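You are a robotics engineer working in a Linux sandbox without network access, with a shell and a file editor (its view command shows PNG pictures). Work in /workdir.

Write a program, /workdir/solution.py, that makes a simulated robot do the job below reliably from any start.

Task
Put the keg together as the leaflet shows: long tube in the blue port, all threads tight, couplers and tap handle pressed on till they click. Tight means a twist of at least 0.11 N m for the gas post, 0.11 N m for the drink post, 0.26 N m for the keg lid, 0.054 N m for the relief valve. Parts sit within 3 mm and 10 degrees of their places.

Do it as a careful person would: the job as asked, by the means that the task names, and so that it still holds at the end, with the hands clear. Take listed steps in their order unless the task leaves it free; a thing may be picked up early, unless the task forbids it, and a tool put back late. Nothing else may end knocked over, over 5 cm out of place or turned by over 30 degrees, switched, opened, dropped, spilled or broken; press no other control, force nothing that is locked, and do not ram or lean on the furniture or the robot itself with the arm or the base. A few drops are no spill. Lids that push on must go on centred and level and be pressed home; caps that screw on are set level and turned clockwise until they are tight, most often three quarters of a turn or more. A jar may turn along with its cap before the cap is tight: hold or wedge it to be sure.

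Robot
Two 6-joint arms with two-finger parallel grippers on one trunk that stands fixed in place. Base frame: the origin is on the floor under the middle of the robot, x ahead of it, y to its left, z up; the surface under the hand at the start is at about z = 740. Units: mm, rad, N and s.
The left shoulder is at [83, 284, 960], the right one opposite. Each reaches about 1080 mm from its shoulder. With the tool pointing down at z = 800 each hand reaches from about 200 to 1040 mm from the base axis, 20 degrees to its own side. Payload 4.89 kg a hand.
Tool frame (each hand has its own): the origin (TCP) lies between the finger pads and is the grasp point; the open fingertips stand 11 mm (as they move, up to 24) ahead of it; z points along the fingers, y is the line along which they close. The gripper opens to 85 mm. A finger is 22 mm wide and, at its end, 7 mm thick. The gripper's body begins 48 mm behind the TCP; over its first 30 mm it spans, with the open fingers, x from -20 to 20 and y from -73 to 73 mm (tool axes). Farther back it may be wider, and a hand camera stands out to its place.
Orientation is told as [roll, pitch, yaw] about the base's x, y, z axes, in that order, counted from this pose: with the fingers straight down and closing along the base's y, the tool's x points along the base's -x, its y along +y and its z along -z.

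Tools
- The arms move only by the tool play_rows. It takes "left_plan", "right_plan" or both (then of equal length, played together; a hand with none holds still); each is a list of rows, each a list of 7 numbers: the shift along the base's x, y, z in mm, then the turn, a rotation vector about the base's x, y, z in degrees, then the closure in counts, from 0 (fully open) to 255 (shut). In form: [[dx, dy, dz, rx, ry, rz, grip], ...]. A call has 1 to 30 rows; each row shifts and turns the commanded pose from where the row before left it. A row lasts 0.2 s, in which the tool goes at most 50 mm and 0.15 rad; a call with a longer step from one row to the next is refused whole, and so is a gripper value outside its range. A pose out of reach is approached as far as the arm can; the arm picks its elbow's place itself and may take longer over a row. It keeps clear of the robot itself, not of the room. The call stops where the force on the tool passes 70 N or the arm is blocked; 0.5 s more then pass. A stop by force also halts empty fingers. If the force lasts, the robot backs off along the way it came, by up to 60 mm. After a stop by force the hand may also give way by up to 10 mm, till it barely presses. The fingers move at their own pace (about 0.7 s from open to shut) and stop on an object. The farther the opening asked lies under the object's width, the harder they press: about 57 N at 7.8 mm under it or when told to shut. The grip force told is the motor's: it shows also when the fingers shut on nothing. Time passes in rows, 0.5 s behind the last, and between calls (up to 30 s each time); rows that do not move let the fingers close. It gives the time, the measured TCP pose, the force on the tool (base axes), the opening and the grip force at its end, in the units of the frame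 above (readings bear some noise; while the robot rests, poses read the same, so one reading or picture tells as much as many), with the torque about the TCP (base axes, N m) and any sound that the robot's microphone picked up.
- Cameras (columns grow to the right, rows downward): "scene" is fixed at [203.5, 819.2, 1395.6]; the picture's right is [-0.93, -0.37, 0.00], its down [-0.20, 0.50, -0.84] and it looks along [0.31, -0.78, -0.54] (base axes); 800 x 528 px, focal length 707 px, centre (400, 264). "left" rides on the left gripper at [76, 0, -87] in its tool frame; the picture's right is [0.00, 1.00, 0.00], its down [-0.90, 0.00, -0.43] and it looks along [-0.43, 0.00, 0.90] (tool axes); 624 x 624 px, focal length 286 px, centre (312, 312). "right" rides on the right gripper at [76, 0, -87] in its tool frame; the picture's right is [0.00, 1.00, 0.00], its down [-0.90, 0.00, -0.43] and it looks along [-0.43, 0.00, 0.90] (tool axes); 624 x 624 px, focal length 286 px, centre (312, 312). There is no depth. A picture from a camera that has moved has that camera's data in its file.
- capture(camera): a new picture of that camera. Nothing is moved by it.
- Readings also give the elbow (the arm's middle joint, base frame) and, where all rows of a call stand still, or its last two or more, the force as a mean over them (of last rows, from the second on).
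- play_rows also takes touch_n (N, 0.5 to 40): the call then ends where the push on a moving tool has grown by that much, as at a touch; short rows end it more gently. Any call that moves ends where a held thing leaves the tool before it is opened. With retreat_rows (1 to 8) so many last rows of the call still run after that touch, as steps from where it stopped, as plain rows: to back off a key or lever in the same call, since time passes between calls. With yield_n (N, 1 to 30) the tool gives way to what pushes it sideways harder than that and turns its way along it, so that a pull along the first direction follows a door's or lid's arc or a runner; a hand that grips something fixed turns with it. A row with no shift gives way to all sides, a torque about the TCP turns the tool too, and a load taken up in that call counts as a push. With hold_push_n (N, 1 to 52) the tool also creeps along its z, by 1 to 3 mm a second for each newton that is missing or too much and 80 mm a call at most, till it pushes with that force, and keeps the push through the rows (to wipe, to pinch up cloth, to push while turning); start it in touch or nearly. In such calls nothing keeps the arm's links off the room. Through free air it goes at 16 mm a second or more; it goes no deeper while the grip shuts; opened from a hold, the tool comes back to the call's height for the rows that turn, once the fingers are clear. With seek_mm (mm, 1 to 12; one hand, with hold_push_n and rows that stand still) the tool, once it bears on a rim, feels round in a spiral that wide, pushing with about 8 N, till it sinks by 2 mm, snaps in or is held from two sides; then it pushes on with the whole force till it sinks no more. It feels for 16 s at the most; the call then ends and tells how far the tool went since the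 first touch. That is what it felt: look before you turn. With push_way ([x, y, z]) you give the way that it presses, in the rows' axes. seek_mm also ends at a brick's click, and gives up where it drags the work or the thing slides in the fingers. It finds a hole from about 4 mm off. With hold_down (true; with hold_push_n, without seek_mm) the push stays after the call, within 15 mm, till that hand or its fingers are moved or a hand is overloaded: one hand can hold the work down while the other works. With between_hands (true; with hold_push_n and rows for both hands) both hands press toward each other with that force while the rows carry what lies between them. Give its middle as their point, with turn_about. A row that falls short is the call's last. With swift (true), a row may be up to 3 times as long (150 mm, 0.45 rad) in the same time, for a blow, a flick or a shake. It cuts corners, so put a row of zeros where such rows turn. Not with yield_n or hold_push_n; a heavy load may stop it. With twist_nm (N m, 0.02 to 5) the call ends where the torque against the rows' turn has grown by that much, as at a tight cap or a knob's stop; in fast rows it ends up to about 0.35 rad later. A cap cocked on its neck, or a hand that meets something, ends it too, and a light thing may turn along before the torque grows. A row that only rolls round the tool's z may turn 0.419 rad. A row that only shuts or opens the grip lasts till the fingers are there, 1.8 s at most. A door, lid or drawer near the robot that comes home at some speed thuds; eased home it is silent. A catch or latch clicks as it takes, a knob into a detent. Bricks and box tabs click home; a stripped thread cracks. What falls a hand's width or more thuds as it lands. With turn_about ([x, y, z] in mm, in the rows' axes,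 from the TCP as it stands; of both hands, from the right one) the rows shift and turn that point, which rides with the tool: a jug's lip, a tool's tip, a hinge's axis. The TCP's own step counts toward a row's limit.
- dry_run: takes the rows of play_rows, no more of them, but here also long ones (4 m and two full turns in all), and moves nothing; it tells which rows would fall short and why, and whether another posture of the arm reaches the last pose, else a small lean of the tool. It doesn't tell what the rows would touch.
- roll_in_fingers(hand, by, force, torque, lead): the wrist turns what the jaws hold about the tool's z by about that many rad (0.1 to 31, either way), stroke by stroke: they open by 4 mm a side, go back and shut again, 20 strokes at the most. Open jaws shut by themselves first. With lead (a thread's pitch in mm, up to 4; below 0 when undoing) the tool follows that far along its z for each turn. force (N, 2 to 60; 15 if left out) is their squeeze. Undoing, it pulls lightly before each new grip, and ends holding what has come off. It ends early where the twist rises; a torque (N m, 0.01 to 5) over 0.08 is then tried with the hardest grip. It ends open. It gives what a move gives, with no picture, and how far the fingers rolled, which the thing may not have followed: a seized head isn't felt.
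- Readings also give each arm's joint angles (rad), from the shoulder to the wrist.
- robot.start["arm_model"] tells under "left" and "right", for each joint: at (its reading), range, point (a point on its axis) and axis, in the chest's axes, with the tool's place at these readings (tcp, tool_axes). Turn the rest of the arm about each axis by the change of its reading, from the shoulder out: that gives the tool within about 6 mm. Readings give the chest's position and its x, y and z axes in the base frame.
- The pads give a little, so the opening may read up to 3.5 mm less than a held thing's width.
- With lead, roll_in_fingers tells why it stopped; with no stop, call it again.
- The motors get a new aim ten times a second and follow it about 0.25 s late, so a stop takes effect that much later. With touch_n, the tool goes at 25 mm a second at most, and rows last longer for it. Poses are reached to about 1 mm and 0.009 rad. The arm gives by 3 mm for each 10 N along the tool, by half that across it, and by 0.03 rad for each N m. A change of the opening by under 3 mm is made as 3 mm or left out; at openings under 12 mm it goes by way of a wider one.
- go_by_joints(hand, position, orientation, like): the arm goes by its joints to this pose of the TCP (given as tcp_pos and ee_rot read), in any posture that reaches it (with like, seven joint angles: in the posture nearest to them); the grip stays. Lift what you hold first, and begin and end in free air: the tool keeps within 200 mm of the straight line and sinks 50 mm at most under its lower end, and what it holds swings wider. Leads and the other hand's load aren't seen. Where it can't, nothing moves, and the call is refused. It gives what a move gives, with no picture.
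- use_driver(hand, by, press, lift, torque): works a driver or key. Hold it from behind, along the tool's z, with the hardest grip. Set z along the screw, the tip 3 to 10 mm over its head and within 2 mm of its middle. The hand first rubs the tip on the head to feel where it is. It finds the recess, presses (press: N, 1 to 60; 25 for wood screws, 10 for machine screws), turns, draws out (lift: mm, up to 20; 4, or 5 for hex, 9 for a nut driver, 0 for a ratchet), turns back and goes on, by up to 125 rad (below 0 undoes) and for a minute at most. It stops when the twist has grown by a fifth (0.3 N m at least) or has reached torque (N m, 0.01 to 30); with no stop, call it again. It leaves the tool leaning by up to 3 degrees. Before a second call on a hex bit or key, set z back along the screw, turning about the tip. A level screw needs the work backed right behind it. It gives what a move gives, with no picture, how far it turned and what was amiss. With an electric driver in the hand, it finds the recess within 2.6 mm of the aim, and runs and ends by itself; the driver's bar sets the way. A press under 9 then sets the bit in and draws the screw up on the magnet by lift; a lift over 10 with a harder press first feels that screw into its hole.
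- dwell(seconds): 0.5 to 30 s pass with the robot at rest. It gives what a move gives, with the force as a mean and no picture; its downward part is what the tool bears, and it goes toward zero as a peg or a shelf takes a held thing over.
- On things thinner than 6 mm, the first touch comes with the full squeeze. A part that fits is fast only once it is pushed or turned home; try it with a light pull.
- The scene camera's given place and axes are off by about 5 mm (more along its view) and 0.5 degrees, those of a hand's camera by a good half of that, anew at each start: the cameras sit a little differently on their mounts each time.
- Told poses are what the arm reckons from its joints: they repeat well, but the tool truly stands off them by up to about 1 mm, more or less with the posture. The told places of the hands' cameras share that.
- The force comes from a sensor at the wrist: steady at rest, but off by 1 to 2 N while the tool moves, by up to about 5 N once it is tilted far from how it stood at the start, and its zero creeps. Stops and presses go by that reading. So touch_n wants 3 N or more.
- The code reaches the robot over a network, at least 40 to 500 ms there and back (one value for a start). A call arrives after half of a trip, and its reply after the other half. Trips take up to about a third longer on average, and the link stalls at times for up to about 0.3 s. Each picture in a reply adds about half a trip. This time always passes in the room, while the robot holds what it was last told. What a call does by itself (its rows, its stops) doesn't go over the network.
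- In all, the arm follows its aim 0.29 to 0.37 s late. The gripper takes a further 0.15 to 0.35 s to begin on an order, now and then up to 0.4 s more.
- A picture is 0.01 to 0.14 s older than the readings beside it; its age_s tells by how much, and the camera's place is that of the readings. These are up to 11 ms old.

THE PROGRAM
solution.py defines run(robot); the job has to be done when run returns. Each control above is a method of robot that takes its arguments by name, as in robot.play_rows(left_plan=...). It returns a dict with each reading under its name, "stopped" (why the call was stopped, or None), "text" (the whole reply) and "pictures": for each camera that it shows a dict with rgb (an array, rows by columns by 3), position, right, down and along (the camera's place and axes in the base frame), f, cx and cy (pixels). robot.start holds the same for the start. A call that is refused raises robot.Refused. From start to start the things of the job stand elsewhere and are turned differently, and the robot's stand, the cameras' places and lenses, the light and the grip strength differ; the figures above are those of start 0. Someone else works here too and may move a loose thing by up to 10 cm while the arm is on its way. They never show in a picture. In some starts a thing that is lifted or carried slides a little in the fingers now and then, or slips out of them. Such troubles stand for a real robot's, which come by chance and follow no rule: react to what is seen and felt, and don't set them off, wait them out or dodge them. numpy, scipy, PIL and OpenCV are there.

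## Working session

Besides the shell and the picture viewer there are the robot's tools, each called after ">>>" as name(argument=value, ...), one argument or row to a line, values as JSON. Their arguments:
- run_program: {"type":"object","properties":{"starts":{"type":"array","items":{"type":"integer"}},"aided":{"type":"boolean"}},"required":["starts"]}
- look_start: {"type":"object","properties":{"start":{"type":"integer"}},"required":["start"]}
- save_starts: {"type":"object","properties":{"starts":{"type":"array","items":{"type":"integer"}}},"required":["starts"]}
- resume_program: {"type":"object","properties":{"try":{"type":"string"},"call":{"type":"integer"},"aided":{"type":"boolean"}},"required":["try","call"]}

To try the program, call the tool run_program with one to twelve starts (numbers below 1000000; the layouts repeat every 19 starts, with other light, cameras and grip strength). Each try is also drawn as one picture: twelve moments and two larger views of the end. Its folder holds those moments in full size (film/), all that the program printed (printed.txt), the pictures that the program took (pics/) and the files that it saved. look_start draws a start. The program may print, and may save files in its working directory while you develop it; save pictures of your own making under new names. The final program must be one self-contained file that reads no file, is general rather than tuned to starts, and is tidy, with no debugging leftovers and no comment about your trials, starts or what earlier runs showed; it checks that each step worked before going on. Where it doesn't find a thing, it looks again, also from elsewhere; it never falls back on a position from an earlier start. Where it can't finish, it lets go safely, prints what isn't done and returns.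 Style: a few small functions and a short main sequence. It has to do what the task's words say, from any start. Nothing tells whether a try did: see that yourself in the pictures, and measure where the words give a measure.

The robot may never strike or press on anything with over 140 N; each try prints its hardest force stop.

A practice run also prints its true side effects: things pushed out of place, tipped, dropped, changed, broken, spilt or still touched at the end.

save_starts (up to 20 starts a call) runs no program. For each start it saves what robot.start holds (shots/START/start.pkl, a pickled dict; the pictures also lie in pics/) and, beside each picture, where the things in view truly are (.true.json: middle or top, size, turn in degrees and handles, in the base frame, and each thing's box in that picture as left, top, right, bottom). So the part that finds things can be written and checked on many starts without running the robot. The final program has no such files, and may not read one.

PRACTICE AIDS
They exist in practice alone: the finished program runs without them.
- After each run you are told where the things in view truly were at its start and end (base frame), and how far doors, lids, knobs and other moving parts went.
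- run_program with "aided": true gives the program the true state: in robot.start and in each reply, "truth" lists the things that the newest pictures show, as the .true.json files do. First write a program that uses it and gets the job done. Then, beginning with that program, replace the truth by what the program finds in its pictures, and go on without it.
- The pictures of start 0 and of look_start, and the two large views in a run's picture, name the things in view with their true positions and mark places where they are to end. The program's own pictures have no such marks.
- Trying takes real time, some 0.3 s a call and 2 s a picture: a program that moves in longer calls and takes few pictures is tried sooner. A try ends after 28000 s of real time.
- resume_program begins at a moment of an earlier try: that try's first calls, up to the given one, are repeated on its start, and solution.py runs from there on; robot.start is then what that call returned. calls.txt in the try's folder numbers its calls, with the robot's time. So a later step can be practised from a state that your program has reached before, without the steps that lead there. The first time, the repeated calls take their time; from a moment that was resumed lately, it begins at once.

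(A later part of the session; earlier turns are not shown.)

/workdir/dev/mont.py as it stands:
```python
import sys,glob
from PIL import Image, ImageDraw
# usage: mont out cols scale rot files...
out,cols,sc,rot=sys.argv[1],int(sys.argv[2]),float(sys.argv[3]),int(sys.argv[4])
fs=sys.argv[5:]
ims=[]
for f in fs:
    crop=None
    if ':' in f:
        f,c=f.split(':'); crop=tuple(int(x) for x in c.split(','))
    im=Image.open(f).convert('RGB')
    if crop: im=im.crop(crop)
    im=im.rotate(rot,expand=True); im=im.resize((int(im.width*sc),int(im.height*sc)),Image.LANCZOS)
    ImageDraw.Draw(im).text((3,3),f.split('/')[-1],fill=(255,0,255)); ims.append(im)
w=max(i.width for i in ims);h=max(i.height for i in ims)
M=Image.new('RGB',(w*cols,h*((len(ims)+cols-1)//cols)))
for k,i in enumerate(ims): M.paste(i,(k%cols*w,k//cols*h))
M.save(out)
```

>>> run_program(
  starts=[0,6,7,8],
  aided=true,
)

```text
start 0: the program ran to its end; ended at 1297 s after 667 calls; force stops 0; side effects: keg valve is still touched; picture: runs/020_start0/film.png
truly, at the start (base frame, mm): small keg middle [465.0, -10.0, 813.0], turned -91.0 degrees; short gas tube middle [553.0, -145.0, 769.0], turned -102.0 degrees; sprung poppet middle [289.0, 254.0, 753.0], turned 114.0 degrees; long dip tube middle [533.0, 144.0, 813.0], turned -90.0 degrees; sprung poppet middle [496.0, 195.0, 753.0], turned -81.0 degrees; neck gasket middle [631.0, 125.0, 745.0], turned 166.0 degrees; gas post middle [284.0, 204.0, 751.0], turned -68.0 degrees; gas coupler middle [605.0, -243.0, 753.0], turned 17.0 degrees; drink post middle [614.0, 227.0, 751.0], turned 78.0 degrees; tap coupler middle [321.0, -13.0, 750.0], turned -40.0 degrees; keg lid middle [615.0, -141.0, 755.0], turned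 115.0 degrees; relief valve middle [621.0, 27.0, 750.0], turned 78.0 degrees; tap handle middle [368.0, -185.0, 750.0], turned 147.0 degrees; end panel middle [500.0, -336.0, 844.0], turned -90.0 degrees; end panel middle [500.0, -372.0, 844.0], turned -90.0 degrees; short divider middle [378.0, -336.0, 771.0], turned -90.0 degrees
truly, at the end (base frame, mm): small keg middle [464.0, -10.0, 813.0], turned -87.0 degrees; sprung poppet middle [462.0, 52.0, 897.0], turned -166.0 degrees; sprung poppet middle [467.0, -71.0, 897.0], turned -2.0 degrees; gas post middle [462.0, 52.0, 890.0], turned 47.0 degrees; gas coupler middle [605.0, -243.0, 753.0], turned 17.0 degrees; drink post middle [467.0, -71.0, 890.0], turned 101.0 degrees; tap coupler middle [321.0, -13.0, 750.0], turned -40.0 degrees; keg lid middle [464.0, -10.0, 889.0], turned 110.0 degrees; relief valve middle [463.0, -11.0, 916.0], turned 90.0 degrees; tap handle middle [368.0, -185.0, 750.0], turned 147.0 degrees; tube rack middle [460.0, 145.0, 757.0], turned -90.0 degrees; keg leaflet middle [788.0, 5.0, 873.0], turned -87.0 degrees; enamel tray middle [510.0, 455.0, 750.0], turned -90.0 degrees; end panel middle [500.0, -336.0, 844.0], turned -90.0 degrees; short divider middle [378.0, -336.0, 771.0], turned -90.0 degrees; end panel middle [500.0, -372.0, 844.0], turned -90.0 degrees
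et_down(bench, step, part)
  File "solution.py", line 989, in set_down
    raise Trouble(f"the {kind.name} does not go into its place")
<run_path>.Trouble: the relief valve does not go into its place

start 6: the program ran to its end; ended at 1011 s after 513 calls; force stops 0; side effects: none; picture: runs/020_start6/film.png
truly, at the start (base frame, mm): small keg middle [536.0, -117.0, 813.0], turned -83.0 degrees; short gas tube middle [376.0, -19.0, 769.0], turned -131.0 degrees; sprung poppet middle [560.0, 100.0, 753.0], turned -5.0 degrees; long dip tube middle [618.0, 34.0, 813.0], turned -97.0 degrees; sprung poppet middle [409.0, -154.0, 753.0], turned 9.0 degrees; neck gasket middle [631.0, -263.0, 745.0], turned 100.0 degrees; gas post middle [519.0, 152.0, 751.0], turned 162.0 degrees; gas coupler middle [363.0, -292.0, 753.0], turned -126.0 degrees; drink post middle [399.0, 110.0, 751.0], turned 120.0 degrees; tap coupler middle [585.0, -357.0, 750.0], turned -22.0 degrees; keg lid middle [467.0, -263.0, 755.0], turned -84.0 degrees; relief valve middle [678.0, 60.0, 750.0], turned -173.0 degrees; tap handle middle [729.0, -54.0, 750.0], turned 167.0 degrees; end panel middle [600.0, -436.0, 844.0], turned -90.0 degrees; end panel middle [600.0, -472.0, 844.0], turned -90.0 degrees; short divider middle [478.0, -436.0, 771.0], turned -90.0 degrees
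truly, at the end (base frame, mm): small keg middle [538.0, -118.0, 813.0], turned -82.0 degrees; short gas tube middle [530.0, -56.0, 863.0], turned -131.0 degrees; sprung poppet middle [530.0, -56.0, 897.0], turned -5.0 degrees; neck gasket middle [675.0, -327.0, 745.0], turned 102.0 degrees; gas post middle [529.0, -56.0, 890.0], turned 101.0 degrees; gas coupler middle [363.0, -292.0, 753.0], turned -126.0 degrees; drink post middle [546.0, -179.0, 890.0], turned 47.0 degrees; tap coupler middle [585.0, -357.0, 750.0], turned -22.0 degrees; keg lid middle [467.0, -263.0, 755.0], turned -84.0 degrees; relief valve middle [678.0, 60.0, 750.0], turned -173.0 degrees; tap handle middle [729.0, -54.0, 750.0], turned 167.0 degrees; end panel middle [600.0, -436.0, 844.0], turned -90.0 degrees; end panel middle [600.0, -472.0, 844.0], turned -90.0 degrees; short divider middle [478.0, -436.0, 771.0], turned -90.0 degrees; grooved rack middle [540.0, -490.0, 751.0], turned -90.0 degrees; short divider middle [478.0, -472.0, 771.0], turned -90.0 degrees
bench, part)
    ~~~~~~~^^^^^^^^^^^^^
  File "solution.py", line 868, in pick_up
    raise Trouble(f"the {kind.name} is not where it was seen")
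<run_path>.Trouble: the gasket is not where it was seen

start 7: the program ran to its end; ended at 1688 s after 998 calls; force stops 0; side effects: none; picture: runs/020_start7/film.png
truly, at the start (base frame, mm): small keg middle [504.0, 20.0, 813.0], turned -89.0 degrees; short gas tube middle [359.0, 8.0, 769.0], turned 96.0 degrees; sprung poppet middle [371.0, 120.0, 753.0], turned 141.0 degrees; long dip tube middle [566.0, 212.0, 813.0], turned -70.0 degrees; sprung poppet middle [495.0, -106.0, 753.0], turned -45.0 degrees; neck gasket middle [563.0, -186.0, 745.0], turned -175.0 degrees; gas post middle [657.0, 152.0, 751.0], turned -77.0 degrees; gas coupler middle [341.0, -261.0, 753.0], turned 32.0 degrees; drink post middle [680.0, 14.0, 751.0], turned 140.0 degrees; tap coupler middle [387.0, -152.0, 750.0], turned -163.0 degrees; keg lid middle [702.0, -63.0, 755.0], turned -115.0 degrees; relief valve middle [315.0, -179.0, 750.0], turned -24.0 degrees; tap handle middle [319.0, 151.0, 750.0], turned 174.0 degrees; wooden lid middle [380.0, 345.0, 754.0], turned -90.0 degrees; small sieve middle [380.0, 427.0, 748.0], turned -90.0 degrees; tube rack middle [497.0, 187.0, 757.0], turned -70.0 degrees
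truly, at the end (base frame, mm): small keg middle [506.0, 20.0, 813.0], turned -86.0 degrees; gas post middle [502.0, 82.0, 890.0], turned 87.0 degrees; gas coupler middle [510.0, 82.0, 918.0], turned -87.0 degrees; drink post middle [510.0, -42.0, 890.0], turned -108.0 degrees; tap coupler middle [493.0, -43.0, 924.0], turned -85.0 degrees; keg lid middle [506.0, 20.0, 889.0], turned -115.0 degrees; relief valve middle [506.0, 20.0, 908.0], turned -89.0 degrees; tap handle middle [510.0, -42.0, 967.0], turned 110.0 degrees; carrying handle middle [376.0, -605.0, 761.0], turned 0.0 degrees; side slat middle [490.0, -444.0, 771.0], turned 0.0 degrees; handle rest middle [375.0, -605.0, 749.0], turned -90.0 degrees; end panel middle [550.0, -372.0, 844.0], turned -90.0 degrees; carrier base middle [495.0, -605.0, 746.0], turned -90.0 degrees; side slat middle [490.0, -408.0, 771.0], turned 0.0 degrees; short divider middle [428.0, -372.0, 771.0], turned -90.0 degrees; end panel middle [550.0, -336.0, 844.0], turned -90.0 degrees

start 8: the program ran to its end; ended at 1675 s after 942 calls; force stops 0; side effects: none; picture: runs/020_start8/film.png
truly, at the start (base frame, mm): small keg middle [417.0, -15.0, 813.0], turned -82.0 degrees; short gas tube middle [544.0, 92.0, 769.0], turned -18.0 degrees; sprung poppet middle [328.0, 232.0, 753.0], turned 74.0 degrees; long dip tube middle [481.0, 130.0, 813.0], turned -92.0 degrees; sprung poppet middle [284.0, 8.0, 753.0], turned 8.0 degrees; neck gasket middle [435.0, -188.0, 745.0], turned 101.0 degrees; gas post middle [261.0, 240.0, 751.0], turned 34.0 degrees; gas coupler middle [344.0, -192.0, 753.0], turned -26.0 degrees; drink post middle [473.0, 217.0, 751.0], turned 85.0 degrees; tap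 coupler middle [238.0, -70.0, 750.0], turned -50.0 degrees; keg lid middle [237.0, 117.0, 755.0], turned 153.0 degrees; relief valve middle [262.0, -142.0, 750.0], turned 104.0 degrees; tap handle middle [248.0, 17.0, 750.0], turned 171.0 degrees; end panel middle [450.0, -336.0, 844.0], turned -90.0 degrees; enamel tray middle [460.0, 455.0, 750.0], turned -90.0 degrees; end panel middle [450.0, -372.0, 844.0], turned -90.0 degrees
truly, at the end (base frame, mm): small keg middle [417.0, -16.0, 813.0], turned -83.0 degrees; gas post middle [409.0, 46.0, 890.0], turned 96.0 degrees; gas coupler middle [417.0, 45.0, 918.0], turned -93.0 degrees; drink post middle [424.0, -77.0, 890.0], turned 86.0 degrees; tap coupler middle [407.0, -80.0, 924.0], turned -82.0 degrees; keg lid middle [417.0, -16.0, 889.0], turned 143.0 degrees; relief valve middle [417.0, -16.0, 908.0], turned -87.0 degrees; tap handle middle [424.0, -77.0, 967.0], turned 113.0 degrees; end panel middle [450.0, -372.0, 844.0], turned -90.0 degrees; side slat middle [390.0, -444.0, 771.0], turned 0.0 degrees; carrier base middle [395.0, -605.0, 746.0], turned -90.0 degrees; handle knob middle [500.0, -545.0, 750.0], turned -90.0 degrees; end panel middle [450.0, -336.0, 844.0], turned -90.0 degrees; side slat middle [390.0, -408.0, 771.0], turned 0.0 degrees; enamel tray middle [460.0, 455.0, 750.0], turned -90.0 degrees; carrying handle middle [276.0, -605.0, 761.0], turned 0.0 degrees
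```

```bash
cd /workdir; grep -v "twist \|slid\| pre \| keg \[" runs/020_start8/log.txt | cut -c1-170 | sed 's/^#[0-9]* t[0-9]* //; s/  */ /g'
```

```text
 #97 dry_run every row is in reach
close long tube [0.31] [ 1.45 0.81 -0.5 ]
grasp long tube left w 14.3 gf 43.9 lean 0
held long tube [-0.45 -0.24 -0. -0.04 0. ] 0.58 [ 0.66 0.35 -0.17] tilt 0.1 T [429.0, -77.0, 966.0] z[157. 296.] tilt 0 yaw -92.0
down long tube [0.28 0.55 0.07]
inspect long tube [-0.04 -0.11 -0.88 -0.09 0.2 0. ] 0.53 T [62.2 0.7] z[ 13. 152.] tilt 0 yaw -92.0
 #130 dry_run every row is in reach
close short tube [0.37] [1.35 0.47 0.49]
grasp short tube left w 14.3 gf 35.5 lean 0
held short tube [ 0.26 0.05 0. -0.53 0. ] 0.50 [ 1.31 0.38 -0.57] tilt 0.6 T [408.0, 46.0, 925.0] z[157. 214.] tilt 1 yaw -18.0
down short tube [0.03 0.57 0.35]
inspect short tube [ 0.14 0.11 0.1 -0.12 0.38 0. ] 0.49 T [-62.5 0.9] z[ 95. 152.] tilt 0 yaw -18.0
 #163 dry_run every row is in reach
close poppet [0.11] [ 0.53 0.35 -0.49]
grasp poppet left w 8.8 gf 42.9 lean 0
held poppet [-0.41 -0.49 -0. 0.16 -0. ] 0.46 [-0.13 0.59 0.7 ] tilt 0.2 T [426.0, -77.0, 921.0] z[167. 194.] tilt 1 yaw 74.0
down poppet [-0.54 0.36 0.2 ]
inspect poppet [-0.16 -0.09 1.54 0.06 0.12 0. ] 0.55 T [61.9 0.8] z[143. 170.] tilt 0 yaw 74.0
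 #198 dry_run every row is in reach
close poppet [0.08, 0.0] [ 0.54 0.78 -0.48]
grasp poppet left w 9.2 gf 43.3 lean 8
held poppet [-0.21 -1.06 -0. -0.07 0. ] 0.50 [0.66 0.91 0.3 ] tilt 0.1 T [408.0, 45.0, 921.0] z[167. 194.] tilt 1 yaw 9.0
down poppet [0.54 0.07 0.4 ]
inspect poppet [ 0.07 -0.35 0.89 0.21 0.05 0. ] 0.55 T [-62.4 0.2] z[143. 170.] tilt 0 yaw 9.0
 #229 dry_run every row is in reach
close drink post [0.05, 0.02] [ 2.63 -0.36 -0.11]
grasp drink post left w 26.8 gf 32.3 lean 0
held drink post [-2.11 -0.82 -0. 0.24 0.6 ] 0.38 [0.59 1.17 0.73] tilt 45.4 T [416.0, -30.0, 1071.0] z[307. 354.] tilt 45 yaw 89.0
offer drink post [ 0.03 0.37 0.59 -0.03 0.73 0.41] 0.39 [0.46 0.77 0.12]
grasp drink post right w 22.0 gf 43.2 lean 46
held drink post [ 0.33 -0.19 -0. -0.97 0.22] 0.42 [ 0.28 0.89 -2.82] tilt 1.1 T [425.0, -77.0, 943.0] z[182. 225.] tilt 2 yaw 89.0
down drink post [ 0.8 0.08 21.66]
down drink post [-0.62 0.69 21.36]
down drink post [-0.14 -0.79 10.36]
down drink post [-0.51 0.07 10.46]
down drink post [ 0.49 0.04 10.26]
down drink post [-0.81 -0.57 8.66]
down drink post [0.73 0.31 9.96]
down drink post [0.27 1.8 9.56]
down drink post [-0.01 -1.24 10.96]
down drink post [-0.88 0.86 8.66]
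down drink post [ 0.91 -0.53 10.66]
down drink post [-2.19 -0.61 10.96]
down drink post [ 1.54 0.18 10.46]
inspect drink post [ -0.62 -0.06 1.35 0.1 0.05 -11.37] 0.38 T [61.2 -1.5] z[133. 175.] tilt 0 yaw 80.0
 #333 roll_in_fingers fingers rolled: 17.802 strokes: 7
inspect drink post [-0.32 -0.08 1.02 0.2 -0.11 -9.4 ] 0.39 T [61.2 -1.3] z[129. 171.] tilt 0 yaw 88.0
 #360 dry_run left hand would fall short: row 3 (row 3: the arm would meet the robot's body; short by 9.0 mm and 0.0 rad; no clear posture reaches the last pose from he
 #361 dry_run every row is in reach
close gas post [0.09, 0.03] [ 1.58 1.64 -0.17]
grasp gas post left w 26.8 gf 32.3 lean 5
held gas post [-2.22 -1.09 -0. -0.22 0.12] 0.42 [ 0.84 1.04 -0.06] tilt 45.0 T [419.0, -30.0, 1070.0] z[307. 354.] tilt 45 yaw 83.0
offer gas post [0.47 0.61 0.55 0.99 0.06 0.48] 0.40 [ 0.32 0.73 -0.32]
grasp gas post right w 22.0 gf 43.0 lean 46
held gas post [ 0.42 -0.32 -0. -1.19 2.17] 0.38 [-0.56 0.16 -2.13] tilt 1.0 T [409.0, 45.0, 944.0] z[182. 225.] tilt 1 yaw 90.0
down gas post [ 0.17 0.45 19.88]
down gas post [-0.09 0.6 10.88]
down gas post [-0.18 -0.77 8.58]
down gas post [-0.36 -0.61 9.38]
down gas post [ 0.45 0.15 10.28]
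down gas post [-0.43 -0.75 8.39]
down gas post [ 0.34 0.69 10.08]
down gas post [0.29 1.86 9.98]
down gas post [-0.05 -1.44 2.48]
inspect gas post [ 0.06 -0.24 1.04 0.37 -0.69 -8.96] 0.39 T [-62.8 -1.6] z[133. 175.] tilt 0 yaw 90.0
 #437 roll_in_fingers fingers rolled: 17.628 strokes: 7
inspect gas post [ 0.13 -0.27 1.22 0.2 -0.54 -1.34] 0.41 T [-62.7 -1.4] z[129. 171.] tilt 0 yaw 97.0
 #466 dry_run every row is in reach
close gasket [0.53] [-0.92 0.57 0.14]
grasp gasket right w 11.7 gf 36.4 lean 0
held gasket [-0.96 -1.02 0. -0.42 0. ] 0.57 [-1.92 1.56 -0.13] tilt 0.4 T [417.0, -15.0, 907.0] z[162. 173.] tilt 0 yaw 57.0
down gasket [-0.38 0.07 4.64]
down gasket [ 0.2 1.23 -0.16]
inspect gasket [ 0.51 0.32 0.74 0.06 -0.61 -0. ] 0.53 T [ 0.2 -0.4] z[140. 150.] tilt 0 yaw 56.0
 #518 dry_run every row is in reach
close lid [0.12, 0.0, 0.0] [0.68 0.35 0.25]
grasp lid left w 56.8 gf 32.7 lean 0
held lid [-0.22 -0.54 0. 0.52 0. ] 0.45 [ 0.08 -0.22 0.28] tilt 0.7 T [418.0, -16.0, 920.0] z[165. 196.] tilt 0 yaw 152.0
down lid [-0.02 0.62 -0.74]
inspect lid [-0.21 0.09 -1.26 -1.78 0.66 0. ] 0.47 T [-0.7 1.3] z[143. 173.] tilt 0 yaw 152.0
inspect lid [-0.27 0.12 -1.27 -1.48 -0.52 -0. ] 0.50 T [-0.3 1.6] z[134. 164.] tilt 0 yaw 144.0
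 #572 dry_run every row is in reach
close relief valve [0.14] [-1.75 0.8 0.1 ]
grasp relief valve right w 20.0 gf 32.4 lean 0
held relief valve [-3.07 -0.89 3.31 0.79 0. ] 0.53 [-2.04 -2.83 2.47] tilt 45.8 T [414.0, -7.0, 1064.0] z[308. 340.] tilt 45 yaw -89.0
offer relief valve [-2.93 -4.12 0.88 0.73 -0.88 0.9 ] 0.46 [1.1 1.39 1.49]
grasp relief valve left w 20.0 gf 32.3 lean 45
held relief valve [-3.13 -0.81 3.67 -0.75 0. ] 0.49 [-1.16 0.91 3.53] tilt 0.8 T [418.0, -16.0, 931.0] z[179. 204.] tilt 0 yaw -89.0
down relief valve [-0.1 0.76 -0.61]
inspect relief valve [-0.1 0.18 -0.98 -0.07 0.34 0. ] 0.46 T [-0. 1.7] z[160. 185.] tilt 0 yaw -85.0
inspect relief valve [-0.02 0.01 -0.72 -0.07 0.3 0. ] 0.44 T [-0.2 1.6] z[155. 180.] tilt 0 yaw -87.0
 #651 dry_run every row is in reach
close gas coupler [0.15, 0.13] [ 1.5 -2.31 -2.59]
grasp gas coupler right w 29.9 gf 32.6 lean 0
held gas coupler [-0.37 -0.64 -0. 0.1 1.02] 0.40 [-0.92 3.3 0.34] tilt 45.1 T [422.0, 1.0, 1069.0] z[299. 359.] tilt 46 yaw -69.0
offer gas coupler [-2.15 -0.06 -0.28 -0.62 -0.99 0.51] 0.44 [1.63 3.19 0.79]
grasp gas coupler left w 25.5 gf 32.8 lean 46
held gas coupler [-0.59 -0.54 -0. -0.19 2.3 ] 0.38 [ 0.58 0.24 -0.18] tilt 0.3 T [417.0, 45.0, 948.0] z[186. 230.] tilt 0 yaw -91.0
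down gas coupler [-0.25 0.52 -0.41]
inspect gas coupler [-0.18 -0.23 0.16 -0.02 0.05 1.96] 0.49 T [-61.9 8.1] z[158. 202.] tilt 0 yaw -93.0
press [0. 0.9 5.7] -0.739
press [-0.3 0.8 8.1] -0.839
press [-1.1 1.6 12.9] -0.739
press [ 1. 0.3 14.7] -0.839
press [-1.5 1.8 19.3] -0.939
press [-1.8 1.1 21.6] -0.939
press [-2.1 1. 26.7] -1.039
press [-2.6 1. 28.7] -1.139
 #719 play_rows heard: snap
press [-3.3 1.7 31.6] -1.839
inspect gas coupler [ 0.1 -0.06 0.57 -0.22 0.03 1.91] 0.47 T [-60.8 8.7] z[156. 200.] tilt 0 yaw -93.0
 #730 dry_run every row is in reach
close tap coupler [0.1, 0.08, 0.02] [ -1.78 -10.68 -4.25]
grasp tap coupler right w 29.9 gf 36.0 lean 0
held tap coupler [-0.15 -1.29 -0. 0.06 3.46] 0.41 [-1.64 7.62 1.44] tilt 45.1 T [398.0, 6.0, 1071.0] z[296. 366.] tilt 46 yaw -108.0
offer tap coupler [-2.33 0.55 0.27 -0.73 0.13 0.46] 0.43 [0.76 6.77 1.47]
grasp tap coupler left w 26.0 gf 33.2 lean 46
held tap coupler [-0.1 -0.27 -0. 0.22 -0.25] 0.39 [ 0.68 -2.06 -0.05] tilt 0.2 T [406.0, -81.0, 953.0] z[185. 241.] tilt 1 yaw -82.0
down tap coupler [-0.06 0.22 6.97]
down tap coupler [-0.07 0.63 -0.13]
inspect tap coupler [-0.07 -0.15 0.45 -0.21 0.27 1.03] 0.47 T [ 62.1 -15.9] z[157. 213.] tilt 0 yaw -82.0
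press [0. 0. 5.2] -0.538
press [-0.2 0.1 7.1] -0.538
press [-0.6 0.8 11.5] -0.638
press [-0.6 1.2 13.7] -0.938
press [-1. 1.2 17.7] -1.138
press [-0.2 1. 20. ] -1.238
 #807 play_rows heard: snap
press [-3.2 3.6 21.3] -1.938
inspect tap coupler [-0.22 0.26 0.6 0.07 0.38 1.8 ] 0.47 T [ 62.1 -15.9] z[156. 211.] tilt 0 yaw -82.0
 #819 dry_run every row is in reach
close tap handle [0.16] [ 1.82 0.8 -1.24]
grasp tap handle left w 17.6 gf 32.5 lean 0
held tap handle [ 0.28 -0.32 0. 0.53 -0. ] 0.36 [ 0.72 -0.33 0.08] tilt 45.6 T [416.0, -35.0, 1073.0] z[304. 361.] tilt 45 yaw 122.0
offer tap handle [ 1.98 -0.85 -1.19 -1.03 0.37 0.38] 0.39 [-1.72 0.2 0.98]
grasp tap handle right w 21.6 gf 30.5 lean 45
held tap handle [ 3.43 0.02 -4.04 -0.46 -0. ] 0.46 [ 1.68 -0.21 -3.62] tilt 0.4 T [421.0, -78.0, 992.0] z[226. 278.] tilt 1 yaw 114.0
down tap handle [ 0.18 -0.31 4.24]
down tap handle [0.06 0.41 4.44]
down tap handle [-0.42 -0.29 4.13]
down tap handle [-0.07 0.12 4.44]
down tap handle [ 0.6 -0.16 4.24]
down tap handle [-0.76 -0.55 4.14]
down tap handle [ 0.26 -0.47 4.34]
down tap handle [0.4 2.48 5.03]
down tap handle [-0.06 -1.44 4.23]
down tap handle [-0.76 1.61 4.53]
down tap handle [ 1.15 -1.03 4.14]
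down tap handle [-1.25 -0.7 4.02]
down tap handle [1.04 0.4 4.34]
inspect tap handle [-0.48 -0.16 0.07 0.03 0.34 0. ] 0.36 T [60.8 -1.4] z[202. 254.] tilt 0 yaw 113.0
press [0.8 0.1 5.5] -0.039
press [0.8 0. 7.7] -0.039
press [ 0.9 -0.3 12.1] -0.239
press [ 0. -0.8 14.9] -0.039
 #926 play_rows heard: snap
press [-0.1 -1.2 17.2] -1.039
inspect tap handle [ 0.07 -0.36 0.43 -0.22 -0.14 -0. ] 0.36 T [61. -1.3] z[201. 253.] tilt 0 yaw 113.0
```

```bash
cd /workdir; sed -n '/close gasket/,$p' runs/020_start0/log.txt | grep -v "File\|^    " | cut -c1-170 | sed 's/ t[0-9]* / /; s/  */ /g'; echo; sed -n '/close gasket/,$p' runs/020_start6/log.txt | head -3
```

```text
#427 close gasket [0.54] [0.66 0.12 0.18]
#431 pre gasket 0.61 [0.46 0.18 0.24]
#433 pre gasket 0.58 [0.47 0.16 0.28]
#435 grasp gasket left w 10.9 gf 30.3 lean 0
#442 slid [-1.03 -1.2 0.46 -1.1 0. ] 0.594
#442 held gasket [-0.75 -1.13 -0. -0.56 0. ] 0.59 [ 0.07 0.45 -0.01] tilt 0.5 T [466.0, -10.0, 907.0] z[162. 172.] tilt 0 yaw -163.0
#442 keg [ 0.77 -0.3 0. ] 0.47
#444 down gasket [0.21 0.34 4.43]
#455 keg [ 0.04 -0.27 0.05] 0.45
#455 inspect gasket [-0.09 -0.02 0.48 -0.01 0.42 0. ] 0.57 T [-0.1 -0.4] z[140. 150.] tilt 0 yaw -163.0
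 #461 dry_run every row is in reach
#471 close lid [0.22] [ 0.18 -0.47 0.32]
#473 pre lid 0.42 [ 0.11 -0.16 0.53]
#475 pre lid 0.44 [-0.04 -0.1 1.08]
#479 grasp lid right w 56.8 gf 33.8 lean 0
#484 slid [ 0.07 0.85 0.71 0.74 -0. ] 0.499
#484 held lid [0.5 0.78 0. 0.96 0. ] 0.47 [ 0.81 -0.88 1.02] tilt 0.9 T [466.0, -10.0, 921.0] z[166. 197.] tilt 0 yaw 115.0
#484 keg [-0.66 0.36 0.17] 0.42
#486 down lid [-0.42 0.16 -1.04]
#493 keg [-0.01 0.24 -0.08] 0.42
#493 inspect lid [ 0.18 0.11 -1.52 -1.06 0.19 -0. ] 0.47 T [0.5 0.3] z[143. 173.] tilt 0 yaw 115.0
 #499 roll_in_fingers fingers rolled: 17.802 strokes: 7
 #500 roll_in_fingers fingers rolled: 1.065 strokes: 3 stopped: the twist at the wrist rose to the torque asked for
#505 twist 0.34
#506 twist 0.23
#507 twist 0.51
#514 keg [-0.66 0.41 0.44] 0.28
#514 inspect lid [ 0.37 0.15 -1.73 -0.93 0.47 -0. ] 0.47 T [ 0.9 -0.1] z[134. 164.] tilt 0 yaw 110.0
 #522 dry_run every row is in reach
#532 close relief valve [0.15] [0.46 4.06 0.1 ]
 #539 dry_run every row is in reach
#547 close relief valve [0.12, 0.0] [0.16 3.99 0.08]
#549 pre relief valve 0.42 [0.65 5.49 0.12]
#551 pre relief valve 0.41 [0.75 5.59 0.22]
#556 grasp relief valve left w 19.6 gf 27.0 lean 0
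#564 slid [-1.26 0.54 1.58 1.81 0. ] 0.486
#564 held relief valve [0.15 0.6 0. 1.2 0. ] 0.43 [-0.22 3.02 -2.38] tilt 46.3 T [465.0, -13.0, 1060.0] z[305. 336.] tilt 135 yaw 90.0
#574 offer relief valve [-0.56 1.48 -0.03 -0.8 -0.16 -0.16] 0.46 [ 0.38 1.44 -1.46]
#577 grasp relief valve right w 20.1 gf 27.2 lean 45
#588 slid [-2.5 0.53 2.64 -1.57 0. ] 0.457
#588 held relief valve [-2.5 0.53 2.64 -1.57 0. ] 0.46 [-2.53 -0.31 -1.55] tilt 1.6 T [464.0, -9.0, 927.0] z[174. 199.] tilt 179 yaw 90.0
#588 keg [-0.1 0.03 2.62] 0.39
#592 down relief valve [0.33 0.04 5.78]
#596 down relief valve [-0.04 1.09 5.7 ]
#598 down relief valve [-0.25 -1.18 5.88]
#600 down relief valve [-0.92 0.76 5.88]
#602 down relief valve [ 0.73 -0.7 5.68]
#606 down relief valve [-0.46 -0.1 5.6 ]
#608 down relief valve [0.41 0.3 5.58]
#612 down relief valve [0.67 2. 5.78]
#614 down relief valve [-0.18 -2.07 5.88]
#618 down relief valve [-1.01 1.11 5.79]
#622 down relief valve [ 1.31 -1.22 5.59]
#625 down relief valve [-2.06 -0.35 5.69]
#628 down relief valve [1.69 1.01 5.69]
#635 slid [-0.7 0.4 0.26 0.91 0. ] 0.458
#635 held relief valve [-0.36 0.43 -0. 0.13 0. ] 0.45 [-2.37 -0.25 -1.26] tilt 0.2 T [462.0, -9.0, 930.0] z[177. 203.] tilt 178 yaw 90.0
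#635 keg [0.07 0. 0.5 ] 0.44
#637 down relief valve [ 0.24 -0.49 5.68]
#639 down relief valve [0.52 1.4 5.58]
#643 down relief valve [-0.33 -1.17 5.78]
#645 down relief valve [-0.67 0.15 5.48]
#647 down relief valve [ 0.8 -0.61 5.38]
#649 down relief valve [-0.47 0.15 5.58]
#653 down relief valve [0.44 0.26 5.47]
#655 down relief valve [-0.09 1.83 5.48]
#657 down relief valve [ 0.14 -1.78 5.48]
#659 down relief valve [-1.76 0.74 5.5 ]
#661 down relief valve [ 1.9 -0.66 5.48]
#665 down relief valve [-2.22 -0.95 5.48]
#667 down relief valve [1.54 1.26 5.38]
Traceback (most recent call last):
<run_path>.Trouble: the relief valve does not go into its place


#509 t1006 close gasket [0.51] [-1.19  0.1   0.12]
#513 t1010 pre gasket 0.05 [ 42.36 -63.65   0.12]
Traceback (most recent call last):
```

View /workdir/runs/020_start8/film.png

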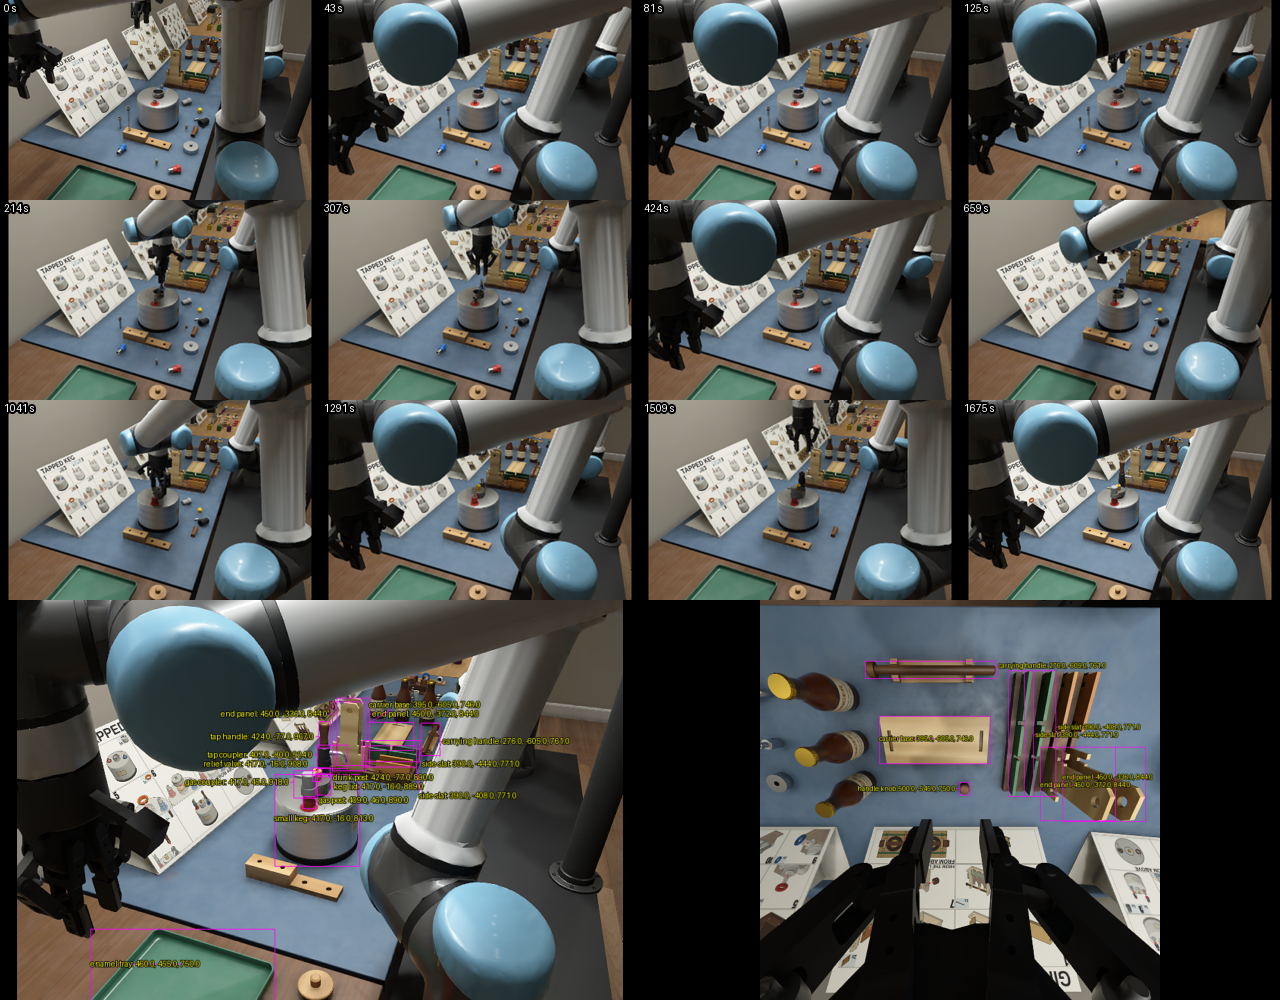

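```bash
cd /workdir; python3 dev/mont.py view/a.png 5 0.75 0 $(ls runs/020_start0/o*pre_relief*.jpg | tail -1) $(ls runs/020_start8/o*pre_relief*.jpg | tail -1) $(ls runs/020_start7/o*pre_relief*.jpg | tail -1) $(ls runs/020_start8/o*held_relief*.jpg) $(ls runs/020_start8/o*insp_relief*.jpg | tail -1) $(ls runs/020_start8/o*held_tap_handle*.jpg) $(ls runs/020_start8/o*insp_tap_handle*.jpg | tail -1) $(ls runs/020_start8/o*insp_lid*.jpg | tail -1)
```

```text
(no output)
```

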